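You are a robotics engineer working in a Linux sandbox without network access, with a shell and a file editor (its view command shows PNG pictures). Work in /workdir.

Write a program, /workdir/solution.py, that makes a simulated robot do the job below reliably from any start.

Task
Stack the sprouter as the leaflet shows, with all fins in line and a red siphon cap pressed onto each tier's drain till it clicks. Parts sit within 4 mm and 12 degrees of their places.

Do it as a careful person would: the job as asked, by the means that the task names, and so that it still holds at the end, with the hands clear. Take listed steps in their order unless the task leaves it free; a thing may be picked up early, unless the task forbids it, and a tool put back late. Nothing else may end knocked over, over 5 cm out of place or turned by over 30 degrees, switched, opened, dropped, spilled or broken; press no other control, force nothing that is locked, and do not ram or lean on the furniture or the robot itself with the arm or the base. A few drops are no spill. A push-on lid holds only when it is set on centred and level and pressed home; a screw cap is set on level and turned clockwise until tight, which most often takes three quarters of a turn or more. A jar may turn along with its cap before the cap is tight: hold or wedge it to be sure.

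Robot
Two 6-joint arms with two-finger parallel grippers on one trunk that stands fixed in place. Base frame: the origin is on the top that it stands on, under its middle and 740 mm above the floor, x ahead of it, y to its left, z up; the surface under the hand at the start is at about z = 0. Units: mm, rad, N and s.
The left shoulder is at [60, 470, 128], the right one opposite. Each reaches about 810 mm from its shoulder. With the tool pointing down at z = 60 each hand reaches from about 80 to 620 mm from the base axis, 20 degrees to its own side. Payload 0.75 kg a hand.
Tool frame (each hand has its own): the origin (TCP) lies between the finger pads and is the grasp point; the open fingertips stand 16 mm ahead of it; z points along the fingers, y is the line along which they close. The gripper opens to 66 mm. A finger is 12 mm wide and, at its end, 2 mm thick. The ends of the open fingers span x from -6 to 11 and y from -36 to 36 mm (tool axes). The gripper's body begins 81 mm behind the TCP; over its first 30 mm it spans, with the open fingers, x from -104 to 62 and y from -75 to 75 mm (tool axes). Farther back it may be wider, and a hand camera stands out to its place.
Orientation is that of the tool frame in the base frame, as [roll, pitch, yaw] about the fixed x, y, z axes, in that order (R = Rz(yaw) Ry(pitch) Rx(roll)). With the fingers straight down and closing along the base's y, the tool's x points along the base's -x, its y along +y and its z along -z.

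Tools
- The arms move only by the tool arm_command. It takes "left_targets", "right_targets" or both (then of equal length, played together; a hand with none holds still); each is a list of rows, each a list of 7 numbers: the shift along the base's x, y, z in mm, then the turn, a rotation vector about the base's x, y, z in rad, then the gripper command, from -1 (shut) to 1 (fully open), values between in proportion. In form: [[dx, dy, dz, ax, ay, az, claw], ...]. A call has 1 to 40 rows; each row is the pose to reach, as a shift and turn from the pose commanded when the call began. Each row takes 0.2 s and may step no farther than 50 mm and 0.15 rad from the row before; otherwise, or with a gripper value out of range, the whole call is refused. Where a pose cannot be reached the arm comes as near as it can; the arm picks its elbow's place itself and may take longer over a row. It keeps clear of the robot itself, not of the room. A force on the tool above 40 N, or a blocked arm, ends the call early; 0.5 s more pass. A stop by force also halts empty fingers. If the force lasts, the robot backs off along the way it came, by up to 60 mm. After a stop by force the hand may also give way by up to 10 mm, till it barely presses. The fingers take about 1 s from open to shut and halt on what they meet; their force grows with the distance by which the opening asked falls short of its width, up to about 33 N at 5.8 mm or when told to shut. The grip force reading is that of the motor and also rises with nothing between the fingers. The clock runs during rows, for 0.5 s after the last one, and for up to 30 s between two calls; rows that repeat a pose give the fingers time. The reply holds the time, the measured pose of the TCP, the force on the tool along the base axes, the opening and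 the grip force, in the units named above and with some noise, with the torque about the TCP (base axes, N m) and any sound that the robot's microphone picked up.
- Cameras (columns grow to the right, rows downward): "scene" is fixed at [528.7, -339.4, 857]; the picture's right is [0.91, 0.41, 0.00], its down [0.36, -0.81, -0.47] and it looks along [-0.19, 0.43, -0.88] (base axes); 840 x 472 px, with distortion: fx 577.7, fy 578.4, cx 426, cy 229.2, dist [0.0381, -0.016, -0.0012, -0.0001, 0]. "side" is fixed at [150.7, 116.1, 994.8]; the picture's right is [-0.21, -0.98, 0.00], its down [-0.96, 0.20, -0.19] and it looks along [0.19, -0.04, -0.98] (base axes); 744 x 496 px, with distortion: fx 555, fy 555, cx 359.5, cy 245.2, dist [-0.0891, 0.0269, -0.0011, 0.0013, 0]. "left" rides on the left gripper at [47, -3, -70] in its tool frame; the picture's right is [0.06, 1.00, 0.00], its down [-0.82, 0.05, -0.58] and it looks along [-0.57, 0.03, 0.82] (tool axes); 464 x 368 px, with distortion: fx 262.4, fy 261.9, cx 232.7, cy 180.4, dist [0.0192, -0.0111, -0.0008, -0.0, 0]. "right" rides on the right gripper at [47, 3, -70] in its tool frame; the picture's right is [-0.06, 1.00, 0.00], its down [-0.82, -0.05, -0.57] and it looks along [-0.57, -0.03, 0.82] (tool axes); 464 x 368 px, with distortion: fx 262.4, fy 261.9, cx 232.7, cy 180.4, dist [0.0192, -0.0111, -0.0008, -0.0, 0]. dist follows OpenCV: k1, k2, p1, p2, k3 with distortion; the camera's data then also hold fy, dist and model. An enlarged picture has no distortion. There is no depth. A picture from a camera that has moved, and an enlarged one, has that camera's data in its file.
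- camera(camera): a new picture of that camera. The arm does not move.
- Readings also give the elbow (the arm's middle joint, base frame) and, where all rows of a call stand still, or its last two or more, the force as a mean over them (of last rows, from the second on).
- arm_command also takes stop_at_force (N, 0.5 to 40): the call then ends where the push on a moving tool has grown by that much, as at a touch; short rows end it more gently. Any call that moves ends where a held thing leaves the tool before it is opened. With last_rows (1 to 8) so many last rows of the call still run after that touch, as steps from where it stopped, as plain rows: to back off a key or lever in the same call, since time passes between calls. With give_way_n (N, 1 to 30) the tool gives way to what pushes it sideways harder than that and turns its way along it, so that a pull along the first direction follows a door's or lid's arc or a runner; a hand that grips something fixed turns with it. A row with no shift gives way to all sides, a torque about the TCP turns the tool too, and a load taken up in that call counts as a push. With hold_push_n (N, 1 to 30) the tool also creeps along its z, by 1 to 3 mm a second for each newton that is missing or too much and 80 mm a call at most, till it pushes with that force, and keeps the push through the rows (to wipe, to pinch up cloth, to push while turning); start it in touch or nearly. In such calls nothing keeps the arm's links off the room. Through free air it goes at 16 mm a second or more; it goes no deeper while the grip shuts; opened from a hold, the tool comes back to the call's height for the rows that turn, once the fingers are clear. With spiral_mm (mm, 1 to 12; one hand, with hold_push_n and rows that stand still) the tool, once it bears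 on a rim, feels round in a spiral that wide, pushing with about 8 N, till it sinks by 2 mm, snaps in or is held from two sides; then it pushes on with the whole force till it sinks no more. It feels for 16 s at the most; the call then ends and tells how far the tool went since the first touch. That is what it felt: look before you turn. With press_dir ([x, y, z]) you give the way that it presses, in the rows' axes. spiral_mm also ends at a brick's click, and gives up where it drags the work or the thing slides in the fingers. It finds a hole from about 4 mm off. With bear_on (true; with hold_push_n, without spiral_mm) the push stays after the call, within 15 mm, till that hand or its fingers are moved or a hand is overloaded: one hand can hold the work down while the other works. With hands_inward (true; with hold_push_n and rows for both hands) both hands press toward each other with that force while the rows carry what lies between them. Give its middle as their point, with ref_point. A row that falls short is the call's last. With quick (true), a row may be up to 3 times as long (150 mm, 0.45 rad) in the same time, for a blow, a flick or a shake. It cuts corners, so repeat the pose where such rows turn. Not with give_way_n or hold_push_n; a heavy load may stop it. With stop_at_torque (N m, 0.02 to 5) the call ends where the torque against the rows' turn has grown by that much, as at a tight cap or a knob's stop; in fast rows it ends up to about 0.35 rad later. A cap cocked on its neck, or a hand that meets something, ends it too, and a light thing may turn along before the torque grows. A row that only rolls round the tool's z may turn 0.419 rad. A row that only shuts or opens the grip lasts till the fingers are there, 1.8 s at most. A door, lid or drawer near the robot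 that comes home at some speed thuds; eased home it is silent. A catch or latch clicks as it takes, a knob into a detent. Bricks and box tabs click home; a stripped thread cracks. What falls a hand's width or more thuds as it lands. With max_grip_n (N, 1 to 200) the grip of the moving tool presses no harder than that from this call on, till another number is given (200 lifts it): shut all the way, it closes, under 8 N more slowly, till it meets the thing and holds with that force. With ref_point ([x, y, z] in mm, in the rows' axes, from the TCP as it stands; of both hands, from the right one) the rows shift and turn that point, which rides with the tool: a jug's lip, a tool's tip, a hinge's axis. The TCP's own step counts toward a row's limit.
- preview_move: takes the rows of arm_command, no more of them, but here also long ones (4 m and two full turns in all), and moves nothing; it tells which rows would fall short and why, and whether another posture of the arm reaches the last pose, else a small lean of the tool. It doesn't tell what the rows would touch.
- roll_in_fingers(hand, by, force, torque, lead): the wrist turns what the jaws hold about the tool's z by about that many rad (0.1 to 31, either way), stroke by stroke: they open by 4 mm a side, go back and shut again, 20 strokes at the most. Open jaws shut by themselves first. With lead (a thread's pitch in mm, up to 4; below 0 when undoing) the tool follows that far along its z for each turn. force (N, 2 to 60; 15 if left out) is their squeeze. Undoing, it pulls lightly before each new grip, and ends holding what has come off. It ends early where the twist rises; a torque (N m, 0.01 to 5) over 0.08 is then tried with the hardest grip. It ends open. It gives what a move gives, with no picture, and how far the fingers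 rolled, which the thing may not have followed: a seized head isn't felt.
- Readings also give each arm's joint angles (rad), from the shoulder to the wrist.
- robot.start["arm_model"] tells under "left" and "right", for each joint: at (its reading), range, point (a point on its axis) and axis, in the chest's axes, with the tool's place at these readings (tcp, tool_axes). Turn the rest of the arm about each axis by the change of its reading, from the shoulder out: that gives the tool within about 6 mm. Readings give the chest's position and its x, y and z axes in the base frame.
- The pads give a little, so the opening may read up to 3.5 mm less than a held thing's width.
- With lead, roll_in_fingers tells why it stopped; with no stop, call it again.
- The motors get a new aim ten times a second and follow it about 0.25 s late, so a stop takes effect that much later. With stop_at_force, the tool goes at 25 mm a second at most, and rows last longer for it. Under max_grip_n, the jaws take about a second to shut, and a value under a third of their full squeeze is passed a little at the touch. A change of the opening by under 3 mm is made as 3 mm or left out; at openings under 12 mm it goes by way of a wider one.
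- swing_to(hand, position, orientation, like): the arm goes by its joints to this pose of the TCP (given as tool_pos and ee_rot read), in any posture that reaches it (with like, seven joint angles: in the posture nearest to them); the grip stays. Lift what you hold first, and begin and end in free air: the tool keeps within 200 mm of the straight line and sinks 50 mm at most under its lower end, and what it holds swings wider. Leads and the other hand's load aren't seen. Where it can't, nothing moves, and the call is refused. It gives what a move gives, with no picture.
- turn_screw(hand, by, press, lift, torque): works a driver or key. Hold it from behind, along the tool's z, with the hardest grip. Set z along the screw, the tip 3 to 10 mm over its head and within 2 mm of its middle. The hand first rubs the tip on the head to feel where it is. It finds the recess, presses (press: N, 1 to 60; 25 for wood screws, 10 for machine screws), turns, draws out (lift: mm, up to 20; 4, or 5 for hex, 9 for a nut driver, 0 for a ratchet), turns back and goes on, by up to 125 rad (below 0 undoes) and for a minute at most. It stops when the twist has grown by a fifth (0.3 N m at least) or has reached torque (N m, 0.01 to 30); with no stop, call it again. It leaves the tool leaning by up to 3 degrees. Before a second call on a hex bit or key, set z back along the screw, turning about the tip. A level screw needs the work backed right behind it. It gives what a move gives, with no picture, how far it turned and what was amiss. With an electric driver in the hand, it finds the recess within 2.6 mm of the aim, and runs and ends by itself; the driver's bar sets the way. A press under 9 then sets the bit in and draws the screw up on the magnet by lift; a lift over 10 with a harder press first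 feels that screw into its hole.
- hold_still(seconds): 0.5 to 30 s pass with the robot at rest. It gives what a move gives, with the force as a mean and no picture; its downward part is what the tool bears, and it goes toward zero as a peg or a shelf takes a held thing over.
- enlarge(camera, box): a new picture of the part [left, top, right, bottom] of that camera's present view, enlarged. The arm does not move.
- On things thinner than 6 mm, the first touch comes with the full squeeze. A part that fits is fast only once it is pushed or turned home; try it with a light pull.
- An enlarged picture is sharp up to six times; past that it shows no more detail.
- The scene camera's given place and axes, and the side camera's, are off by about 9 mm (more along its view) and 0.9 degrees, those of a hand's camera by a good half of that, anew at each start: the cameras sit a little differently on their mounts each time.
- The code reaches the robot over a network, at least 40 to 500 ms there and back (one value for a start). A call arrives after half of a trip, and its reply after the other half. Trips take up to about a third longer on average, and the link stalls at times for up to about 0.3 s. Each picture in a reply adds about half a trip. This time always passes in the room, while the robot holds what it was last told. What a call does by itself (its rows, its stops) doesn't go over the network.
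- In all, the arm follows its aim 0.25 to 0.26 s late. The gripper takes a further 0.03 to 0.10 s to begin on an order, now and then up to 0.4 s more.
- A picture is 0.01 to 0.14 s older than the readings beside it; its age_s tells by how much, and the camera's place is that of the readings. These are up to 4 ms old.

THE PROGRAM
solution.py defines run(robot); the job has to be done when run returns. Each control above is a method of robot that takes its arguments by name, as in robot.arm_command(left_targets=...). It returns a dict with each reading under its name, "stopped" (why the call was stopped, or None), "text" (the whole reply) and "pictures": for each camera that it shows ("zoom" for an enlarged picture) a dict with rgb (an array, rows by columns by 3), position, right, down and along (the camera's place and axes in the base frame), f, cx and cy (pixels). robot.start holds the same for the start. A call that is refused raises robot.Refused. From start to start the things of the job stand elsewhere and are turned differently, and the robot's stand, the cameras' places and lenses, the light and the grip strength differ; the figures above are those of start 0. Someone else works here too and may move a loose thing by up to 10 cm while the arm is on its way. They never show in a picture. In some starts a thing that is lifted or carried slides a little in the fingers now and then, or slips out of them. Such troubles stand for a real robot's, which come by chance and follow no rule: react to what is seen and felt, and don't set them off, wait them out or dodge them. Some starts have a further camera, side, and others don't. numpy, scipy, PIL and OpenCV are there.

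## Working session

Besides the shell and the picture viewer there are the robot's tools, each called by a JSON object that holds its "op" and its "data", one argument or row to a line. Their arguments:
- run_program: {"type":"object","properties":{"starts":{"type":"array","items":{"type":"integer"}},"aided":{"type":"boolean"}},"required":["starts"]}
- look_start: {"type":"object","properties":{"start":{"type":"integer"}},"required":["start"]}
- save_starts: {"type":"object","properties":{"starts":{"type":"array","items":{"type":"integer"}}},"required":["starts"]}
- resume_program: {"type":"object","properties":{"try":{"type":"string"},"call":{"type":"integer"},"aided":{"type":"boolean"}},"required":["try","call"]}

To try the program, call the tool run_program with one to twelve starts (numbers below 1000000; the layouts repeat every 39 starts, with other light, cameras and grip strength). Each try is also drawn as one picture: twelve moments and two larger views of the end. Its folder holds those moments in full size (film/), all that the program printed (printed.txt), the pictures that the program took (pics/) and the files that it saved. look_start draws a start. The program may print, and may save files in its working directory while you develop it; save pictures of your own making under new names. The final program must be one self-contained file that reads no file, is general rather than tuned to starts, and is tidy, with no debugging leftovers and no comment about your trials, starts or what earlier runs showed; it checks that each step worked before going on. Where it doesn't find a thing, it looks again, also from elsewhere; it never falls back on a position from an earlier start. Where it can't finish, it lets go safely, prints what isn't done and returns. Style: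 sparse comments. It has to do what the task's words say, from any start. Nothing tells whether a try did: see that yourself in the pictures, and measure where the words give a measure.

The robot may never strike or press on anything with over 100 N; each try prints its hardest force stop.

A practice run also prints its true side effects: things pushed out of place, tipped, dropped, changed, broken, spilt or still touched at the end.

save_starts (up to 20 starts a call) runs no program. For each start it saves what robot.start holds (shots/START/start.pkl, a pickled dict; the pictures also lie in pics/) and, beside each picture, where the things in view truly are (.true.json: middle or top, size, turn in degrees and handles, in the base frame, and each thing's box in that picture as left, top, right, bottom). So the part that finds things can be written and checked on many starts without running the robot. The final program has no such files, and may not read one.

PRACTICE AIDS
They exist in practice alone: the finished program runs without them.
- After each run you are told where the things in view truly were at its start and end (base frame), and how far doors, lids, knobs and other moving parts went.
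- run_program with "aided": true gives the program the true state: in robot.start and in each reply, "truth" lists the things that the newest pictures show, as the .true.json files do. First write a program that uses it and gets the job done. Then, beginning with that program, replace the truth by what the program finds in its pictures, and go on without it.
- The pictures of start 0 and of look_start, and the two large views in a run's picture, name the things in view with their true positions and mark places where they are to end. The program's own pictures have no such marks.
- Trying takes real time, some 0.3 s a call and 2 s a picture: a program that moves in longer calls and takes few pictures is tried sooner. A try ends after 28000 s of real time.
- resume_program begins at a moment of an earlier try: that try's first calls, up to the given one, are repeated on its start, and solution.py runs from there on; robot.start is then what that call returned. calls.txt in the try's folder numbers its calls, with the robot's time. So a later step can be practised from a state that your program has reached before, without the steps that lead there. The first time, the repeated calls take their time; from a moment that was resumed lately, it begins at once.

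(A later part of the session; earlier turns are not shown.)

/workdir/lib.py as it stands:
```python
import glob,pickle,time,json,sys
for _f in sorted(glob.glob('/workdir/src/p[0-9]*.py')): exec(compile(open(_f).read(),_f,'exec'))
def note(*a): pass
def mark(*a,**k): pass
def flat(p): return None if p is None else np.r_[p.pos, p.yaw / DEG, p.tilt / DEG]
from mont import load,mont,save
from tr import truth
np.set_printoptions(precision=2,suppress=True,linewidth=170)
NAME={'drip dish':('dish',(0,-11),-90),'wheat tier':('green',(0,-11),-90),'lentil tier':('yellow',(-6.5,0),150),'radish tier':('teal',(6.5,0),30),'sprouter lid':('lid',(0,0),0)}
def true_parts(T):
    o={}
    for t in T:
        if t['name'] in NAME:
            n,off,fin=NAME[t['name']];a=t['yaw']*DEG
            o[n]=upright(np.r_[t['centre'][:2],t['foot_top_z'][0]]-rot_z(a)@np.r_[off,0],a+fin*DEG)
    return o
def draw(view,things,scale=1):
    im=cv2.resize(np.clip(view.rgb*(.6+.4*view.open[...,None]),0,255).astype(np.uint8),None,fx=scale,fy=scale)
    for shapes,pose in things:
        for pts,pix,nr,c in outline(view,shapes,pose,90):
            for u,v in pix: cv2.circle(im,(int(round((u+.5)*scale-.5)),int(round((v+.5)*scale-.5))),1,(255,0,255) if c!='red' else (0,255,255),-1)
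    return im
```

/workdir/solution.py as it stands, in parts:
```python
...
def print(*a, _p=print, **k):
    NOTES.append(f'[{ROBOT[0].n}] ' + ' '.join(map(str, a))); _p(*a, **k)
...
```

{"op": "run_program", "data": {
  "starts": [222,223,224,225,226,227,228,229,230,231,232,233],
  "aided": true
}}

```text
start 222: the program ran to its end; ended at 1043 s after 783 calls; force stops 0; side effects: none; picture: runs/031_start222/film.png
truly, at the start (base frame, mm): drip dish middle [267.0, 115.0, 20.0], turned -84.0 degrees; wheat tier middle [181.0, -74.0, 21.0], turned -128.0 degrees; lentil tier middle [475.0, 194.0, 21.0], turned -40.0 degrees; radish tier middle [232.0, 410.0, 21.0], turned -74.0 degrees; sprouter lid middle [490.0, 8.0, 17.0], turned -91.0 degrees; siphon cap middle [492.0, -116.0, 9.0], turned 28.0 degrees; siphon cap middle [587.0, -146.0, 9.0], turned 122.0 degrees; siphon cap middle [479.0, 368.0, 9.0], turned -22.0 degrees; carrot stub middle [382.0, -395.0, 19.0], turned -70.0 degrees; cucumber round middle [445.0, -397.0, 24.0], turned -70.0 degrees; pineapple cube middle [316.0, -395.0, 25.0], turned -105.0 degrees; kale floret middle [510.0, -398.0, 23.0], turned -108.0 degrees; carrot stub middle [381.0, -325.0, 19.0], turned -111.0 degrees; cucumber round middle [446.0, -324.0, 24.0], turned -103.0 degrees; pineapple cube middle [318.0, -326.0, 25.0], turned -66.0 degrees; shallow foil pan middle [382.0, -325.0, 11.0], turned -90.0 degrees
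truly, at the end (base frame, mm): drip dish middle [267.0, 114.0, 20.0], turned -83.0 degrees; wheat tier middle [268.0, 113.0, 54.0], turned -83.0 degrees; lentil tier middle [274.0, 112.0, 89.0], turned 35.0 degrees; radish tier middle [273.0, 119.0, 124.0], turned 155.0 degrees; sprouter lid middle [279.0, 117.0, 155.0], turned -86.0 degrees; siphon cap middle [266.0, 88.0, 123.0], turned 14.0 degrees; apple wedge middle [255.0, -397.0, 18.0], turned -109.0 degrees; pineapple cube middle [316.0, -395.0, 25.0], turned -105.0 degrees; apple wedge middle [253.0, -326.0, 18.0], turned -108.0 degrees; pineapple cube middle [318.0, -326.0, 25.0], turned -66.0 degrees; carrot stub middle [382.0, -395.0, 19.0], turned -70.0 degrees; week box middle [324.0, -650.0, 30.0], turned -90.0 degrees; carrot stub middle [381.0, -325.0, 19.0], turned -111.0 degrees; cucumber round middle [445.0, -397.0, 24.0], turned -70.0 degrees; shallow foil pan middle [382.0, -325.0, 11.0], turned -90.0 degrees; apple wedge middle [253.0, -252.0, 18.0], turned -68.0 degrees
Trying again: the cap 1 has moved.
The green tier's cap clicked home.
The yellow tier's cap clicked home.
The teal tier's cap clicked home.
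The sprouter is stacked.
calls 783

start 223: the program ran to its end; ended at 1087 s after 746 calls; force stops 0; side effects: none; picture: runs/031_start223/film.png
truly, at the start (base frame, mm): drip dish middle [294.0, 111.0, 20.0], turned -90.0 degrees; wheat tier middle [198.0, -79.0, 21.0], turned 112.0 degrees; lentil tier middle [475.0, 194.0, 21.0], turned -40.0 degrees; radish tier middle [267.0, 294.0, 21.0], turned 32.0 degrees; sprouter lid middle [410.0, -89.0, 17.0], turned -115.0 degrees; siphon cap middle [538.0, -106.0, 9.0], turned -5.0 degrees; siphon cap middle [583.0, -166.0, 9.0], turned -149.0 degrees; siphon cap middle [410.0, 424.0, 9.0], turned -85.0 degrees; pineapple cube middle [319.0, -255.0, 25.0], turned -89.0 degrees; carrot stub middle [382.0, -254.0, 19.0], turned -89.0 degrees; cucumber round middle [445.0, -252.0, 24.0], turned -69.0 degrees; apple wedge middle [253.0, -252.0, 18.0], turned -68.0 degrees; kale floret middle [510.0, -252.0, 23.0], turned -85.0 degrees; pineapple cube middle [318.0, -326.0, 25.0], turned -66.0 degrees; carrot stub middle [381.0, -325.0, 19.0], turned -111.0 degrees; shallow foil pan middle [382.0, -325.0, 11.0], turned -90.0 degrees
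truly, at the end (base frame, mm): drip dish middle [294.0, 111.0, 20.0], turned -90.0 degrees; wheat tier middle [294.0, 111.0, 54.0], turned -89.0 degrees; lentil tier middle [300.0, 108.0, 89.0], turned 28.0 degrees; radish tier middle [300.0, 116.0, 124.0], turned 150.0 degrees; sprouter lid middle [306.0, 111.0, 155.0], turned -45.0 degrees; siphon cap middle [290.0, 86.0, 123.0], turned 56.0 degrees; apple wedge middle [256.0, -397.0, 18.0], turned -109.0 degrees; pineapple cube middle [316.0, -395.0, 25.0], turned -105.0 degrees; apple wedge middle [253.0, -326.0, 18.0], turned -108.0 degrees; pineapple cube middle [318.0, -326.0, 25.0], turned -66.0 degrees; carrot stub middle [382.0, -395.0, 19.0], turned -70.0 degrees; week box middle [324.0, -650.0, 30.0], turned -90.0 degrees; carrot stub middle [381.0, -325.0, 19.0], turned -111.0 degrees; cucumber round middle [445.0, -397.0, 24.0], turned -70.0 degrees; shallow foil pan middle [382.0, -325.0, 11.0], turned -90.0 degrees; shot cap middle [258.0, 695.0, 8.0], turned 90.0 degrees
The green tier's cap clicked home.
The yellow tier's cap clicked home.
The teal tier's cap clicked home.
The sprouter is stacked.
calls 746

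start 224: the program ran to its end; ended at 918 s after 686 calls; force stops 0; side effects: none; picture: runs/031_start224/film.png
truly, at the start (base frame, mm): drip dish middle [258.0, 114.0, 20.0], turned -94.0 degrees; wheat tier middle [299.0, -86.0, 21.0], turned 110.0 degrees; lentil tier middle [463.0, 256.0, 21.0], turned -57.0 degrees; radish tier middle [144.0, 316.0, 21.0], turned 36.0 degrees; sprouter lid middle [490.0, -9.0, 17.0], turned -93.0 degrees; siphon cap middle [433.0, -108.0, 9.0], turned 107.0 degrees; siphon cap middle [422.0, -155.0, 9.0], turned 7.0 degrees; siphon cap middle [325.0, 337.0, 9.0], turned 56.0 degrees; carrot stub middle [382.0, -395.0, 19.0], turned -70.0 degrees; cucumber round middle [445.0, -397.0, 24.0], turned -70.0 degrees; pineapple cube middle [316.0, -395.0, 25.0], turned -105.0 degrees; kale floret middle [510.0, -398.0, 23.0], turned -108.0 degrees; carrot stub middle [381.0, -325.0, 19.0], turned -111.0 degrees; cucumber round middle [446.0, -324.0, 24.0], turned -103.0 degrees; pineapple cube middle [318.0, -326.0, 25.0], turned -66.0 degrees; apple wedge middle [255.0, -397.0, 18.0], turned -109.0 degrees
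truly, at the end (base frame, mm): drip dish middle [258.0, 114.0, 20.0], turned -94.0 degrees; wheat tier middle [258.0, 114.0, 54.0], turned -94.0 degrees; lentil tier middle [264.0, 110.0, 89.0], turned 26.0 degrees; radish tier middle [264.0, 117.0, 124.0], turned 146.0 degrees; sprouter lid middle [268.0, 114.0, 155.0], turned -94.0 degrees; apple wedge middle [255.0, -397.0, 18.0], turned -109.0 degrees; pineapple cube middle [316.0, -395.0, 25.0], turned -105.0 degrees; apple wedge middle [253.0, -326.0, 18.0], turned -108.0 degrees; pineapple cube middle [318.0, -326.0, 25.0], turned -66.0 degrees; carrot stub middle [382.0, -395.0, 19.0], turned -70.0 degrees; week box middle [324.0, -650.0, 30.0], turned -90.0 degrees; carrot stub middle [381.0, -325.0, 19.0], turned -111.0 degrees; cucumber round middle [445.0, -397.0, 24.0], turned -70.0 degrees; shallow foil pan middle [382.0, -325.0, 11.0], turned -90.0 degrees; pineapple cube middle [319.0, -255.0, 25.0], turned -89.0 degrees; apple wedge middle [253.0, -252.0, 18.0], turned -68.0 degrees
The green tier's cap clicked home.
The yellow tier's cap clicked home.
The teal tier's cap clicked home.
The sprouter is stacked.
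calls 686

start 225: the program ran to its end; ended at 924 s after 663 calls; force stops 0; side effects: none; picture: runs/031_start225/film.png
truly, at the start (base frame, mm): drip dish middle [287.0, 155.0, 20.0], turned -78.0 degrees; wheat tier middle [196.0, -41.0, 21.0], turned 67.0 degrees; lentil tier middle [475.0, 244.0, 21.0], turned -40.0 degrees; radish tier middle [295.0, 386.0, 21.0], turned 90.0 degrees; sprouter lid middle [469.0, 37.0, 17.0], turned -88.0 degrees; siphon cap middle [532.0, -99.0, 9.0], turned -27.0 degrees; siphon cap middle [339.0, 5.0, 9.0], turned 121.0 degrees; siphon cap middle [399.0, 387.0, 9.0], turned -91.0 degrees; pineapple cube middle [319.0, -205.0, 25.0], turned -89.0 degrees; apple wedge middle [253.0, -202.0, 18.0], turned -68.0 degrees; carrot stub middle [382.0, -204.0, 19.0], turned -89.0 degrees; cucumber round middle [445.0, -202.0, 24.0], turned -69.0 degrees; pineapple cube middle [318.0, -276.0, 25.0], turned -66.0 degrees; sprouter leaflet middle [669.0, 150.0, 133.0], turned -90.0 degrees; carrot stub middle [381.0, -275.0, 19.0], turned -111.0 degrees; shallow foil pan middle [382.0, -275.0, 11.0], turned -90.0 degrees
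truly, at the end (base frame, mm): drip dish middle [287.0, 155.0, 20.0], turned -78.0 degrees; wheat tier middle [287.0, 154.0, 54.0], turned -78.0 degrees; lentil tier middle [294.0, 152.0, 89.0], turned 43.0 degrees; radish tier middle [291.0, 160.0, 124.0], turned 162.0 degrees; sprouter lid middle [298.0, 158.0, 155.0], turned -77.0 degrees; siphon cap middle [288.0, 128.0, 123.0], turned 32.0 degrees; apple wedge middle [256.0, -347.0, 18.0], turned -109.0 degrees; pineapple cube middle [316.0, -345.0, 25.0], turned -105.0 degrees; week box middle [324.0, -600.0, 30.0], turned -90.0 degrees; carrot stub middle [382.0, -345.0, 19.0], turned -70.0 degrees; apple wedge middle [253.0, -276.0, 18.0], turned -108.0 degrees; pineapple cube middle [318.0, -276.0, 25.0], turned -66.0 degrees; cucumber round middle [445.0, -347.0, 24.0], turned -70.0 degrees; carrot stub middle [381.0, -275.0, 19.0], turned -111.0 degrees; shallow foil pan middle [382.0, -275.0, 11.0], turned -90.0 degrees; apple wedge middle [253.0, -202.0, 18.0], turned -68.0 degrees
The green tier's cap clicked home.
The yellow tier's cap clicked home.
The teal tier's cap clicked home.
The sprouter is stacked.
calls 663

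start 226: the program ran to its end; ended at 1152 s after 708 calls; force stops 0; side effects: none; picture: runs/031_start226/film.png
truly, at the start (base frame, mm): drip dish middle [288.0, 118.0, 20.0], turned -84.0 degrees; wheat tier middle [217.0, -82.0, 21.0], turned -165.0 degrees; lentil tier middle [475.0, 194.0, 21.0], turned -40.0 degrees; radish tier middle [268.0, 299.0, 21.0], turned -16.0 degrees; sprouter lid middle [454.0, -18.0, 17.0], turned -91.0 degrees; siphon cap middle [348.0, -100.0, 9.0], turned 51.0 degrees; siphon cap middle [541.0, -158.0, 9.0], turned 62.0 degrees; siphon cap middle [439.0, 322.0, 9.0], turned 165.0 degrees; pineapple cube middle [319.0, -255.0, 25.0], turned -89.0 degrees; carrot stub middle [382.0, -254.0, 19.0], turned -89.0 degrees; cucumber round middle [445.0, -252.0, 24.0], turned -69.0 degrees; apple wedge middle [253.0, -252.0, 18.0], turned -68.0 degrees; kale floret middle [510.0, -252.0, 23.0], turned -85.0 degrees; pineapple cube middle [318.0, -326.0, 25.0], turned -66.0 degrees; carrot stub middle [381.0, -325.0, 19.0], turned -111.0 degrees; shallow foil pan middle [382.0, -325.0, 11.0], turned -90.0 degrees
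truly, at the end (base frame, mm): drip dish middle [287.0, 119.0, 20.0], turned -83.0 degrees; wheat tier middle [286.0, 120.0, 54.0], turned -84.0 degrees; lentil tier middle [292.0, 116.0, 89.0], turned 34.0 degrees; radish tier middle [291.0, 122.0, 124.0], turned 156.0 degrees; sprouter lid middle [297.0, 119.0, 155.0], turned -85.0 degrees; siphon cap middle [284.0, 91.0, 123.0], turned -6.0 degrees; apple wedge middle [256.0, -397.0, 18.0], turned -109.0 degrees; pineapple cube middle [316.0, -395.0, 25.0], turned -105.0 degrees; apple wedge middle [253.0, -326.0, 18.0], turned -108.0 degrees; pineapple cube middle [318.0, -326.0, 25.0], turned -66.0 degrees; carrot stub middle [382.0, -395.0, 19.0], turned -70.0 degrees; week box middle [324.0, -650.0, 30.0], turned -90.0 degrees; carrot stub middle [381.0, -325.0, 19.0], turned -111.0 degrees; cucumber round middle [445.0, -397.0, 24.0], turned -70.0 degrees; shallow foil pan middle [382.0, -325.0, 11.0], turned -90.0 degrees; apple wedge middle [253.0, -252.0, 18.0], turned -68.0 degrees
The green tier's cap clicked home.
The yellow tier's cap clicked home.
The teal tier's cap clicked home.
The sprouter is stacked.
calls 708

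start 227: the program ran to its end; ended at 1092 s after 776 calls; force stops 0; side effects: none; picture: runs/031_start227/film.png
truly, at the start (base frame, mm): drip dish middle [244.0, 88.0, 20.0], turned 29.0 degrees; wheat tier middle [266.0, -93.0, 21.0], turned -87.0 degrees; lentil tier middle [475.0, 225.0, 21.0], turned -38.0 degrees; radish tier middle [241.0, 291.0, 21.0], turned -149.0 degrees; sprouter lid middle [452.0, 17.0, 17.0], turned -91.0 degrees; siphon cap middle [513.0, -157.0, 9.0], turned -173.0 degrees; siphon cap middle [426.0, -86.0, 9.0], turned -153.0 degrees; siphon cap middle [440.0, 396.0, 9.0], turned 63.0 degrees; pineapple cube middle [319.0, -255.0, 25.0], turned -89.0 degrees; carrot stub middle [381.0, -254.0, 19.0], turned -89.0 degrees; cucumber round middle [445.0, -252.0, 24.0], turned -69.0 degrees; apple wedge middle [253.0, -252.0, 18.0], turned -68.0 degrees; kale floret middle [510.0, -253.0, 23.0], turned -85.0 degrees; pineapple cube middle [318.0, -326.0, 25.0], turned -66.0 degrees; carrot stub middle [381.0, -325.0, 19.0], turned -111.0 degrees; shallow foil pan middle [382.0, -325.0, 11.0], turned -90.0 degrees
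truly, at the end (base frame, mm): drip dish middle [244.0, 88.0, 20.0], turned 29.0 degrees; wheat tier middle [245.0, 87.0, 54.0], turned 27.0 degrees; lentil tier middle [244.0, 94.0, 89.0], turned 147.0 degrees; radish tier middle [238.0, 91.0, 124.0], turned -92.0 degrees; sprouter lid middle [238.0, 98.0, 155.0], turned -108.0 degrees; apple wedge middle [255.0, -397.0, 18.0], turned -109.0 degrees; pineapple cube middle [316.0, -395.0, 25.0], turned -105.0 degrees; apple wedge middle [253.0, -326.0, 18.0], turned -108.0 degrees; pineapple cube middle [318.0, -326.0, 25.0], turned -66.0 degrees; carrot stub middle [382.0, -395.0, 19.0], turned -70.0 degrees; week box middle [324.0, -650.0, 30.0], turned -90.0 degrees; carrot stub middle [381.0, -325.0, 19.0], turned -111.0 degrees; cucumber round middle [445.0, -397.0, 24.0], turned -70.0 degrees; shallow foil pan middle [382.0, -325.0, 11.0], turned -90.0 degrees; apple wedge middle [253.0, -252.0, 18.0], turned -68.0 degrees; pineapple cube middle [319.0, -255.0, 25.0], turned -89.0 degrees
The green tier's cap clicked home.
The yellow tier's cap clicked home.
The teal tier's cap clicked home.
The sprouter is stacked.
calls 776

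start 228: the program ran to its end; ended at 995 s after 770 calls; force stops 0; side effects: none; picture: runs/031_start228/film.png
truly, at the start (base frame, mm): drip dish middle [234.0, 112.0, 20.0], turned 93.0 degrees; wheat tier middle [241.0, -86.0, 21.0], turned 127.0 degrees; lentil tier middle [460.0, 216.0, 21.0], turned -32.0 degrees; radish tier middle [181.0, 311.0, 21.0], turned 68.0 degrees; sprouter lid middle [454.0, 25.0, 17.0], turned -108.0 degrees; siphon cap middle [520.0, -148.0, 9.0], turned 90.0 degrees; siphon cap middle [494.0, -100.0, 9.0], turned -4.0 degrees; siphon cap middle [436.0, 440.0, 9.0], turned -63.0 degrees; pineapple cube middle [319.0, -255.0, 25.0], turned -89.0 degrees; apple wedge middle [253.0, -252.0, 18.0], turned -68.0 degrees; carrot stub middle [382.0, -254.0, 19.0], turned -89.0 degrees; sprouter leaflet middle [669.0, 100.0, 133.0], turned -90.0 degrees; cucumber round middle [445.0, -252.0, 24.0], turned -69.0 degrees; pineapple cube middle [318.0, -326.0, 25.0], turned -66.0 degrees; apple wedge middle [253.0, -326.0, 18.0], turned -108.0 degrees; carrot stub middle [381.0, -325.0, 19.0], turned -111.0 degrees
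truly, at the end (base frame, mm): drip dish middle [233.0, 113.0, 20.0], turned 92.0 degrees; wheat tier middle [232.0, 113.0, 54.0], turned 92.0 degrees; lentil tier middle [227.0, 115.0, 89.0], turned -148.0 degrees; radish tier middle [228.0, 107.0, 124.0], turned -30.0 degrees; sprouter lid middle [223.0, 110.0, 155.0], turned -133.0 degrees; apple wedge middle [256.0, -397.0, 18.0], turned -109.0 degrees; pineapple cube middle [316.0, -395.0, 25.0], turned -105.0 degrees; apple wedge middle [253.0, -326.0, 18.0], turned -108.0 degrees; pineapple cube middle [318.0, -326.0, 25.0], turned -66.0 degrees; carrot stub middle [382.0, -395.0, 19.0], turned -70.0 degrees; week box middle [324.0, -650.0, 30.0], turned -90.0 degrees; carrot stub middle [381.0, -325.0, 19.0], turned -111.0 degrees; cucumber round middle [445.0, -397.0, 24.0], turned -70.0 degrees; shallow foil pan middle [382.0, -325.0, 11.0], turned -90.0 degrees; apple wedge middle [253.0, -252.0, 18.0], turned -68.0 degrees; pineapple cube middle [319.0, -255.0, 25.0], turned -89.0 degrees
The green tier's cap clicked home.
The yellow tier's cap clicked home.
The teal tier's cap clicked home.
The sprouter is stacked.
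calls 770

start 229: the program ran to its end; ended at 1061 s after 745 calls; force stops 0; side effects: none; picture: runs/031_start229/film.png
truly, at the start (base frame, mm): drip dish middle [278.0, 117.0, 20.0], turned 99.0 degrees; wheat tier middle [196.0, -54.0, 21.0], turned -78.0 degrees; lentil tier middle [472.0, 238.0, 21.0], turned -46.0 degrees; radish tier middle [184.0, 313.0, 21.0], turned 118.0 degrees; sprouter lid middle [482.0, 7.0, 17.0], turned -84.0 degrees; siphon cap middle [398.0, -100.0, 9.0], turned 15.0 degrees; siphon cap middle [521.0, -153.0, 9.0], turned -55.0 degrees; siphon cap middle [502.0, 444.0, 9.0], turned 179.0 degrees; pineapple cube middle [319.0, -255.0, 25.0], turned -89.0 degrees; carrot stub middle [381.0, -254.0, 19.0], turned -89.0 degrees; apple wedge middle [253.0, -252.0, 18.0], turned -68.0 degrees; cucumber round middle [445.0, -252.0, 24.0], turned -69.0 degrees; kale floret middle [510.0, -253.0, 23.0], turned -85.0 degrees; pineapple cube middle [318.0, -326.0, 25.0], turned -66.0 degrees; carrot stub middle [381.0, -325.0, 19.0], turned -111.0 degrees; shallow foil pan middle [382.0, -325.0, 11.0], turned -90.0 degrees
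truly, at the end (base frame, mm): drip dish middle [278.0, 117.0, 20.0], turned 99.0 degrees; wheat tier middle [279.0, 118.0, 54.0], turned 100.0 degrees; lentil tier middle [274.0, 120.0, 89.0], turned -140.0 degrees; radish tier middle [274.0, 113.0, 124.0], turned -21.0 degrees; sprouter lid middle [268.0, 114.0, 155.0], turned 9.0 degrees; siphon cap middle [279.0, 144.0, 123.0], turned -3.0 degrees; apple wedge middle [255.0, -397.0, 18.0], turned -109.0 degrees; pineapple cube middle [316.0, -395.0, 25.0], turned -105.0 degrees; apple wedge middle [253.0, -326.0, 18.0], turned -108.0 degrees; pineapple cube middle [318.0, -326.0, 25.0], turned -66.0 degrees; carrot stub middle [382.0, -395.0, 19.0], turned -70.0 degrees; week box middle [324.0, -650.0, 30.0], turned -90.0 degrees; carrot stub middle [381.0, -325.0, 19.0], turned -111.0 degrees; cucumber round middle [445.0, -397.0, 24.0], turned -70.0 degrees; shallow foil pan middle [382.0, -325.0, 11.0], turned -90.0 degrees; apple wedge middle [253.0, -252.0, 18.0], turned -68.0 degrees
The green tier's cap clicked home.
Trying again: the lid part has been moved.
The yellow tier's cap clicked home.
The teal tier's cap clicked home.
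The sprouter is stacked.
calls 745

start 230: the program ran to its end; ended at 1306 s after 778 calls; force stops 0; side effects: none; picture: runs/031_start230/film.png
truly, at the start (base frame, mm): drip dish middle [278.0, 139.0, 20.0], turned -73.0 degrees; wheat tier middle [199.0, -75.0, 21.0], turned 61.0 degrees; lentil tier middle [475.0, 194.0, 21.0], turned -40.0 degrees; radish tier middle [265.0, 350.0, 21.0], turned -98.0 degrees; sprouter lid middle [465.0, -10.0, 17.0], turned -105.0 degrees; siphon cap middle [460.0, -122.0, 9.0], turned -4.0 degrees; siphon cap middle [531.0, -139.0, 9.0], turned 112.0 degrees; siphon cap middle [447.0, 315.0, 9.0], turned -59.0 degrees; pineapple cube middle [319.0, -255.0, 25.0], turned -89.0 degrees; carrot stub middle [382.0, -254.0, 19.0], turned -89.0 degrees; apple wedge middle [253.0, -252.0, 18.0], turned -68.0 degrees; cucumber round middle [445.0, -252.0, 24.0], turned -69.0 degrees; pineapple cube middle [318.0, -326.0, 25.0], turned -66.0 degrees; carrot stub middle [381.0, -325.0, 19.0], turned -111.0 degrees; kale floret middle [510.0, -252.0, 23.0], turned -85.0 degrees; shallow foil pan middle [382.0, -325.0, 11.0], turned -90.0 degrees
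truly, at the end (base frame, mm): drip dish middle [279.0, 138.0, 20.0], turned -73.0 degrees; wheat tier middle [279.0, 139.0, 54.0], turned -72.0 degrees; lentil tier middle [286.0, 137.0, 89.0], turned 47.0 degrees; radish tier middle [283.0, 143.0, 124.0], turned 167.0 degrees; sprouter lid middle [291.0, 142.0, 155.0], turned -118.0 degrees; siphon cap middle [283.0, 111.0, 123.0], turned -6.0 degrees; apple wedge middle [256.0, -397.0, 18.0], turned -109.0 degrees; pineapple cube middle [316.0, -395.0, 25.0], turned -105.0 degrees; carrot stub middle [382.0, -395.0, 19.0], turned -70.0 degrees; pineapple cube middle [318.0, -326.0, 25.0], turned -66.0 degrees; apple wedge middle [253.0, -326.0, 18.0], turned -108.0 degrees; week box middle [324.0, -650.0, 30.0], turned -90.0 degrees; carrot stub middle [381.0, -325.0, 19.0], turned -111.0 degrees; cucumber round middle [445.0, -397.0, 24.0], turned -70.0 degrees; shallow foil pan middle [382.0, -325.0, 11.0], turned -90.0 degrees; pineapple cube middle [319.0, -255.0, 25.0], turned -89.0 degrees
The green tier's cap clicked home.
The yellow tier's cap clicked home.
The teal tier's cap clicked home.
The sprouter is stacked.
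calls 778

start 231: the program ran to its end; ended at 1294 s after 777 calls; force stops 0; side effects: none; picture: runs/031_start231/film.png
truly, at the start (base frame, mm): drip dish middle [271.0, 90.0, 20.0], turned -84.0 degrees; wheat tier middle [244.0, -95.0, 21.0], turned 172.0 degrees; lentil tier middle [462.0, 211.0, 21.0], turned -52.0 degrees; radish tier middle [261.0, 299.0, 21.0], turned -125.0 degrees; sprouter lid middle [472.0, 18.0, 17.0], turned -80.0 degrees; siphon cap middle [367.0, -105.0, 9.0], turned -65.0 degrees; siphon cap middle [435.0, -140.0, 9.0], turned -9.0 degrees; siphon cap middle [369.0, 447.0, 9.0], turned 138.0 degrees; pineapple cube middle [319.0, -255.0, 25.0], turned -89.0 degrees; carrot stub middle [382.0, -254.0, 19.0], turned -89.0 degrees; cucumber round middle [445.0, -252.0, 24.0], turned -69.0 degrees; pineapple cube middle [318.0, -326.0, 25.0], turned -66.0 degrees; kale floret middle [510.0, -252.0, 23.0], turned -85.0 degrees; carrot stub middle [381.0, -325.0, 19.0], turned -111.0 degrees; shallow foil pan middle [382.0, -325.0, 11.0], turned -90.0 degrees; cucumber round middle [446.0, -324.0, 24.0], turned -103.0 degrees
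truly, at the end (base frame, mm): drip dish middle [270.0, 90.0, 20.0], turned -84.0 degrees; wheat tier middle [269.0, 90.0, 54.0], turned -82.0 degrees; lentil tier middle [276.0, 87.0, 89.0], turned 38.0 degrees; radish tier middle [276.0, 94.0, 124.0], turned 158.0 degrees; sprouter lid middle [282.0, 93.0, 155.0], turned -83.0 degrees; siphon cap middle [270.0, 63.0, 123.0], turned 46.0 degrees; apple wedge middle [256.0, -397.0, 18.0], turned -109.0 degrees; pineapple cube middle [316.0, -395.0, 25.0], turned -105.0 degrees; apple wedge middle [253.0, -326.0, 18.0], turned -108.0 degrees; pineapple cube middle [318.0, -326.0, 25.0], turned -66.0 degrees; carrot stub middle [382.0, -395.0, 19.0], turned -70.0 degrees; week box middle [324.0, -650.0, 30.0], turned -90.0 degrees; carrot stub middle [381.0, -325.0, 19.0], turned -111.0 degrees; cucumber round middle [445.0, -397.0, 24.0], turned -70.0 degrees; shallow foil pan middle [382.0, -325.0, 11.0], turned -90.0 degrees; apple wedge middle [253.0, -252.0, 18.0], turned -68.0 degrees
The green tier's cap clicked home.
The yellow tier's cap clicked home.
The teal tier's cap clicked home.
The sprouter is stacked.
calls 777

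start 232: the program ran to its end; ended at 1163 s after 779 calls; force stops 0; side effects: none; picture: runs/031_start232/film.png
truly, at the start (base frame, mm): drip dish middle [261.0, 90.0, 20.0], turned 131.0 degrees; wheat tier middle [238.0, -101.0, 21.0], turned -78.0 degrees; lentil tier middle [475.0, 208.0, 21.0], turned -40.0 degrees; radish tier middle [154.0, 291.0, 21.0], turned -158.0 degrees; sprouter lid middle [458.0, -8.0, 17.0], turned -85.0 degrees; siphon cap middle [358.0, -121.0, 9.0], turned 128.0 degrees; siphon cap middle [447.0, -149.0, 9.0], turned -57.0 degrees; siphon cap middle [359.0, 335.0, 9.0], turned -98.0 degrees; pineapple cube middle [319.0, -255.0, 25.0], turned -89.0 degrees; carrot stub middle [382.0, -254.0, 19.0], turned -89.0 degrees; apple wedge middle [253.0, -252.0, 18.0], turned -68.0 degrees; cucumber round middle [445.0, -252.0, 24.0], turned -69.0 degrees; pineapple cube middle [318.0, -326.0, 25.0], turned -66.0 degrees; kale floret middle [510.0, -252.0, 23.0], turned -85.0 degrees; carrot stub middle [381.0, -325.0, 19.0], turned -111.0 degrees; shallow foil pan middle [382.0, -325.0, 11.0], turned -90.0 degrees
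truly, at the end (base frame, mm): drip dish middle [261.0, 89.0, 20.0], turned 131.0 degrees; wheat tier middle [261.0, 88.0, 54.0], turned 130.0 degrees; lentil tier middle [255.0, 87.0, 89.0], turned -110.0 degrees; radish tier middle [259.0, 83.0, 124.0], turned 10.0 degrees; sprouter lid middle [252.0, 83.0, 155.0], turned -99.0 degrees; apple wedge middle [256.0, -397.0, 18.0], turned -109.0 degrees; pineapple cube middle [316.0, -395.0, 25.0], turned -105.0 degrees; apple wedge middle [253.0, -326.0, 18.0], turned -108.0 degrees; pineapple cube middle [318.0, -326.0, 25.0], turned -66.0 degrees; carrot stub middle [382.0, -395.0, 19.0], turned -70.0 degrees; week box middle [324.0, -650.0, 30.0], turned -90.0 degrees; carrot stub middle [381.0, -325.0, 19.0], turned -111.0 degrees; cucumber round middle [445.0, -397.0, 24.0], turned -70.0 degrees; shallow foil pan middle [382.0, -325.0, 11.0], turned -90.0 degrees; pineapple cube middle [319.0, -255.0, 25.0], turned -89.0 degrees; apple wedge middle [253.0, -252.0, 18.0], turned -68.0 degrees
The green tier's cap clicked home.
The yellow tier's cap clicked home.
The teal tier's cap clicked home.
The sprouter is stacked.
calls 779

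start 233: the program ran to its end; ended at 1013 s after 778 calls; force stops 0; side effects: none; picture: runs/031_start233/film.png
truly, at the start (base frame, mm): drip dish middle [297.0, 104.0, 20.0], turned -84.0 degrees; wheat tier middle [276.0, -80.0, 21.0], turned -74.0 degrees; lentil tier middle [475.0, 194.0, 21.0], turned -40.0 degrees; radish tier middle [245.0, 368.0, 21.0], turned -177.0 degrees; sprouter lid middle [468.0, -17.0, 17.0], turned -93.0 degrees; siphon cap middle [499.0, -159.0, 9.0], turned -71.0 degrees; siphon cap middle [454.0, -169.0, 9.0], turned 163.0 degrees; siphon cap middle [345.0, 332.0, 9.0], turned 13.0 degrees; week box middle [324.0, -650.0, 30.0], turned -90.0 degrees; sprouter leaflet middle [669.0, 100.0, 133.0], turned -90.0 degrees; juice mix chart middle [669.0, -620.0, 133.0], turned -90.0 degrees; pineapple cube middle [316.0, -395.0, 25.0], turned -105.0 degrees; carrot stub middle [382.0, -395.0, 19.0], turned -70.0 degrees; cucumber round middle [445.0, -397.0, 24.0], turned -70.0 degrees; apple wedge middle [255.0, -397.0, 18.0], turned -109.0 degrees; kale floret middle [510.0, -398.0, 23.0], turned -108.0 degrees
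truly, at the end (base frame, mm): drip dish middle [297.0, 104.0, 20.0], turned -84.0 degrees; wheat tier middle [295.0, 103.0, 54.0], turned -84.0 degrees; lentil tier middle [301.0, 101.0, 89.0], turned 37.0 degrees; radish tier middle [300.0, 107.0, 124.0], turned 155.0 degrees; sprouter lid middle [307.0, 104.0, 155.0], turned -84.0 degrees; siphon cap middle [293.0, 76.0, 123.0], turned 54.0 degrees; apple wedge middle [255.0, -397.0, 18.0], turned -109.0 degrees; pineapple cube middle [316.0, -395.0, 25.0], turned -105.0 degrees; apple wedge middle [253.0, -326.0, 18.0], turned -108.0 degrees; pineapple cube middle [318.0, -326.0, 25.0], turned -66.0 degrees; carrot stub middle [382.0, -395.0, 19.0], turned -70.0 degrees; week box middle [324.0, -650.0, 30.0], turned -90.0 degrees; carrot stub middle [381.0, -325.0, 19.0], turned -111.0 degrees; cucumber round middle [445.0, -397.0, 24.0], turned -70.0 degrees; shallow foil pan middle [382.0, -325.0, 11.0], turned -90.0 degrees; apple wedge middle [253.0, -252.0, 18.0], turned -68.0 degrees
The green tier's cap clicked home.
The yellow tier's cap clicked home.
The teal tier's cap clicked home.
The sprouter is stacked.
calls 778
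```

```bash
cd /workdir && cat build.sh && ./build.sh && wc -l solution.py && grep -nE "note\(|spy\(|mark\(|#D|truth|open\(" solution.py; diff solution.py final_v1.py; python3 -c "import ast;ast.parse(open('solution.py').read());print('ok')"; python3 sm.py 031 | tail -40
```

```text
#!/bin/bash
# build.sh            final program
# build.sh dev [x.py] with logging (and an experiment's run)
cd /workdir
if [ "$1" = dev ]; then cat src/p[0-9]*.py $2 src/devwrap.py > solution.py; else cat src/p[0-9]*.py | grep -v '#D$' > solution.py; fi
python3 -m py_compile solution.py && wc -l solution.py
1868 solution.py
1868 solution.py
1679c1679
<         if self.lower(goal, headway(name) - 12 if name in PARTS else 12) > headway(name) - 15:
---
>         if self.lower(goal, headway(name) - 12 if name in PARTS else 12) > headway(name) - 20:
ok
031_start222 g(1.4,z0,0°) y(1.5,z0,-2°) t(1.3,z0,-2°) l(2.0,z0,-3°) F28@451 snap 18,26,18 picks 14
      [114] Trying again: the cap 1 has moved.
      [122] spot moved cap 1 [515.6 332.2   9. ]
031_start223 g(0.2,z0,1°) y(0.7,z0,-2°) t(1.9,z0,0°) l(1.0,z0,0°) F21@668 snap 18,10,22 picks 14
031_start224 g(0.0,z0,0°) y(0.9,z0,0°) t(0.4,z0,-0°) l(1.2,z0,0°) F26@238 snap 30,14,22 picks 12
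031_start225 g(1.0,z0,0°) y(1.3,z0,1°) t(0.9,z0,-0°) l(0.8,z0,1°) F30@194 snap 34,26,18 picks 12
031_start226 g(1.3,z0,-1°) y(0.9,z0,-3°) t(1.4,z0,-1°) l(1.6,z0,-2°) F29@604 snap 34,22,26 picks 13
031_start227 g(1.6,z0,-2°) y(0.1,z0,-2°) t(0.5,z0,-1°) l(0.8,z0,-2°) F25@252 snap 26,14,14 picks 14
031_start228 g(1.0,z0,0°) y(1.2,z0,0°) t(2.4,z0,-2°) l(2.8,z0,0°) F29@250 snap 34,26,26 picks 14
031_start229 g(1.3,z0,1°) y(2.0,z0,1°) t(0.8,z0,0°) l(1.5,z0,0°) F27@240 snap 34,22,26 picks 13
      [322] moved lid [491.4 -66.2   0.   -0.    0. ]
      [322] Trying again: the lid part has been moved.
031_start230 g(1.2,z0,1°) y(1.1,z0,-0°) t(0.4,z0,-0°) l(1.7,z0,-0°) F28@678 snap 22,22,34 picks 14
031_start231 g(1.1,z0,2°) y(0.2,z0,2°) t(1.2,z0,2°) l(2.1,z0,1°) F27@257 snap 30,18,14 picks 14
031_start232 g(0.9,z0,-1°) y(0.9,z0,-1°) t(0.1,z0,-1°) l(1.4,z0,-5°) F29@640 snap 14,22,30 picks 15
      [110] lowered green 6.43 [-0.7 -1.   6.2 -0.4  0.3 -0.1]
031_start233 g(2.2,z0,0°) y(1.8,z0,1°) t(2.2,z0,-1°) l(1.5,z0,0°) F23@253 snap 26,26,18 picks 16
```

```bash
cd /workdir && cat chk.py && cat capv.py && ls
```

```text
# chk.py < lines "start  x y yaw (dish)  x y yaw ... (lid)"
import sys,numpy as np
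OFF=[(0,-11),(0,-11),(-6.5,0),(6.5,0),(0,0)];D=[0,0,120,240,0]
for l in sys.stdin:
    v=l.split()
    if not v: continue
    a=np.array(v[1:],float).reshape(5,3);P=[]
    for (x,y,t),o in zip(a,OFF):
        c,s=np.cos(np.radians(t)),np.sin(np.radians(t));P.append([x-(c*o[0]-s*o[1]),y-(s*o[0]+c*o[1])])
    P=np.array(P);tw=[(a[k,2]-a[0,2]-D[k]+p/2)%p-p/2 for k,p in zip(range(1,5),(360,360,360,45))]
    print(v[0],'off dish',np.hypot(*(P[1:]-P[0]).T).round(1),'off below',np.hypot(*np.diff(P,axis=0).T).round(1),'twist',np.round(tw))
# capv.py run-prefix: for each tier, the last top view of it on the stack; plus the last picture
import sys,glob
from lib import *
ims=[]
for d in sorted(glob.glob(f'runs/{sys.argv[1]}*')):
    fs=sorted(glob.glob(d+'/pics/*_zoom.png'),key=lambda f:int(f.split('/')[-1].split('_')[0]));got={}
    for f in fs:
        j=json.load(open(f[:-3]+'json'));im=cv2.imread(f)[...,::-1];s=cv2.resize(im,(116,93)).astype(np.float32)
        pos=np.array(j['position']);w=given_pose(j).rot@unit(np.array([(232-j['cx'])/j['f'],(187-j['cy'])/j['f'],1]))
        for c in TIERS:
            r=(nest_height(c)+25-pos[2])/w[2];ring=s[(46+28*circle(1,0)[:,1]).astype(int),(58+28*circle(1,0)[:,0]).astype(int)]
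            if 170<r<275 and -w[2]>.85 and 85<187*r/j['f']<125 and likeness('lit '+c,ring).mean()>.4 and likeness(c,ring).mean()>=max(likeness(o,ring).mean() for o in TIERS): got[c]=(im.copy(),f)
    for im,f in [got.get(c,(np.zeros((374,464,3),np.uint8),'none')) for c in TIERS]+[(cv2.imread(fs[-1])[...,::-1].copy(),fs[-1])]:
        cv2.putText(im,d[-3:]+' '+f.split('/')[-1][:4],(5,34),0,1.1,(255,0,255),3);ims.append(im)
save('v/a.png',mont(ims,8,174,140))
__pycache__
build.sh
cal.pkl
cam.py
capv.py
chk.py
col.py
ctx.py
dev.py
e1.py
e2.py
e3.py
e4.py
e5.py
ed.py
err0.py
err1.py
f2.py
final_v1.py
fing.py
fit0.py
fr.py
geo.pkl
geo0.py
geo1.py
geo2.py
jgo.py
jl.py
kin.py
lib.py
lv.py
mkset.py
mont.py
ov.py
pics
q1.py
q10.py
q11.py
q12.py
q13.py
q2.py
q20.py
q21.py
q22.py
q23.py
q24.py
q25.py
q26.py
q27.py
q3.py
q30.py
q31.py
q32.py
q33.py
q34.py
q35.py
q4.py
q5.py
q6.py
q7.py
q8.py
q9.py
runs
rv.py
set.pkl
shots
sm.py
solution.py
src
src_bak_ctx3
src_bak_ctx4
src_bak_ctx5
src_bak_ctx7
start0
stiff.py
t1.py
t10.py
t11.py
t12.py
t13.py
t14.py
t15.py
t16.py
t2.py
t3.py
t4.py
t5.py
t6.py
t7.py
t8.py
t9.py
tr.py
v
v1.py
x0.py
x0s.py
x1.py
x20.py
x30.py
x31.py
zs.py
```

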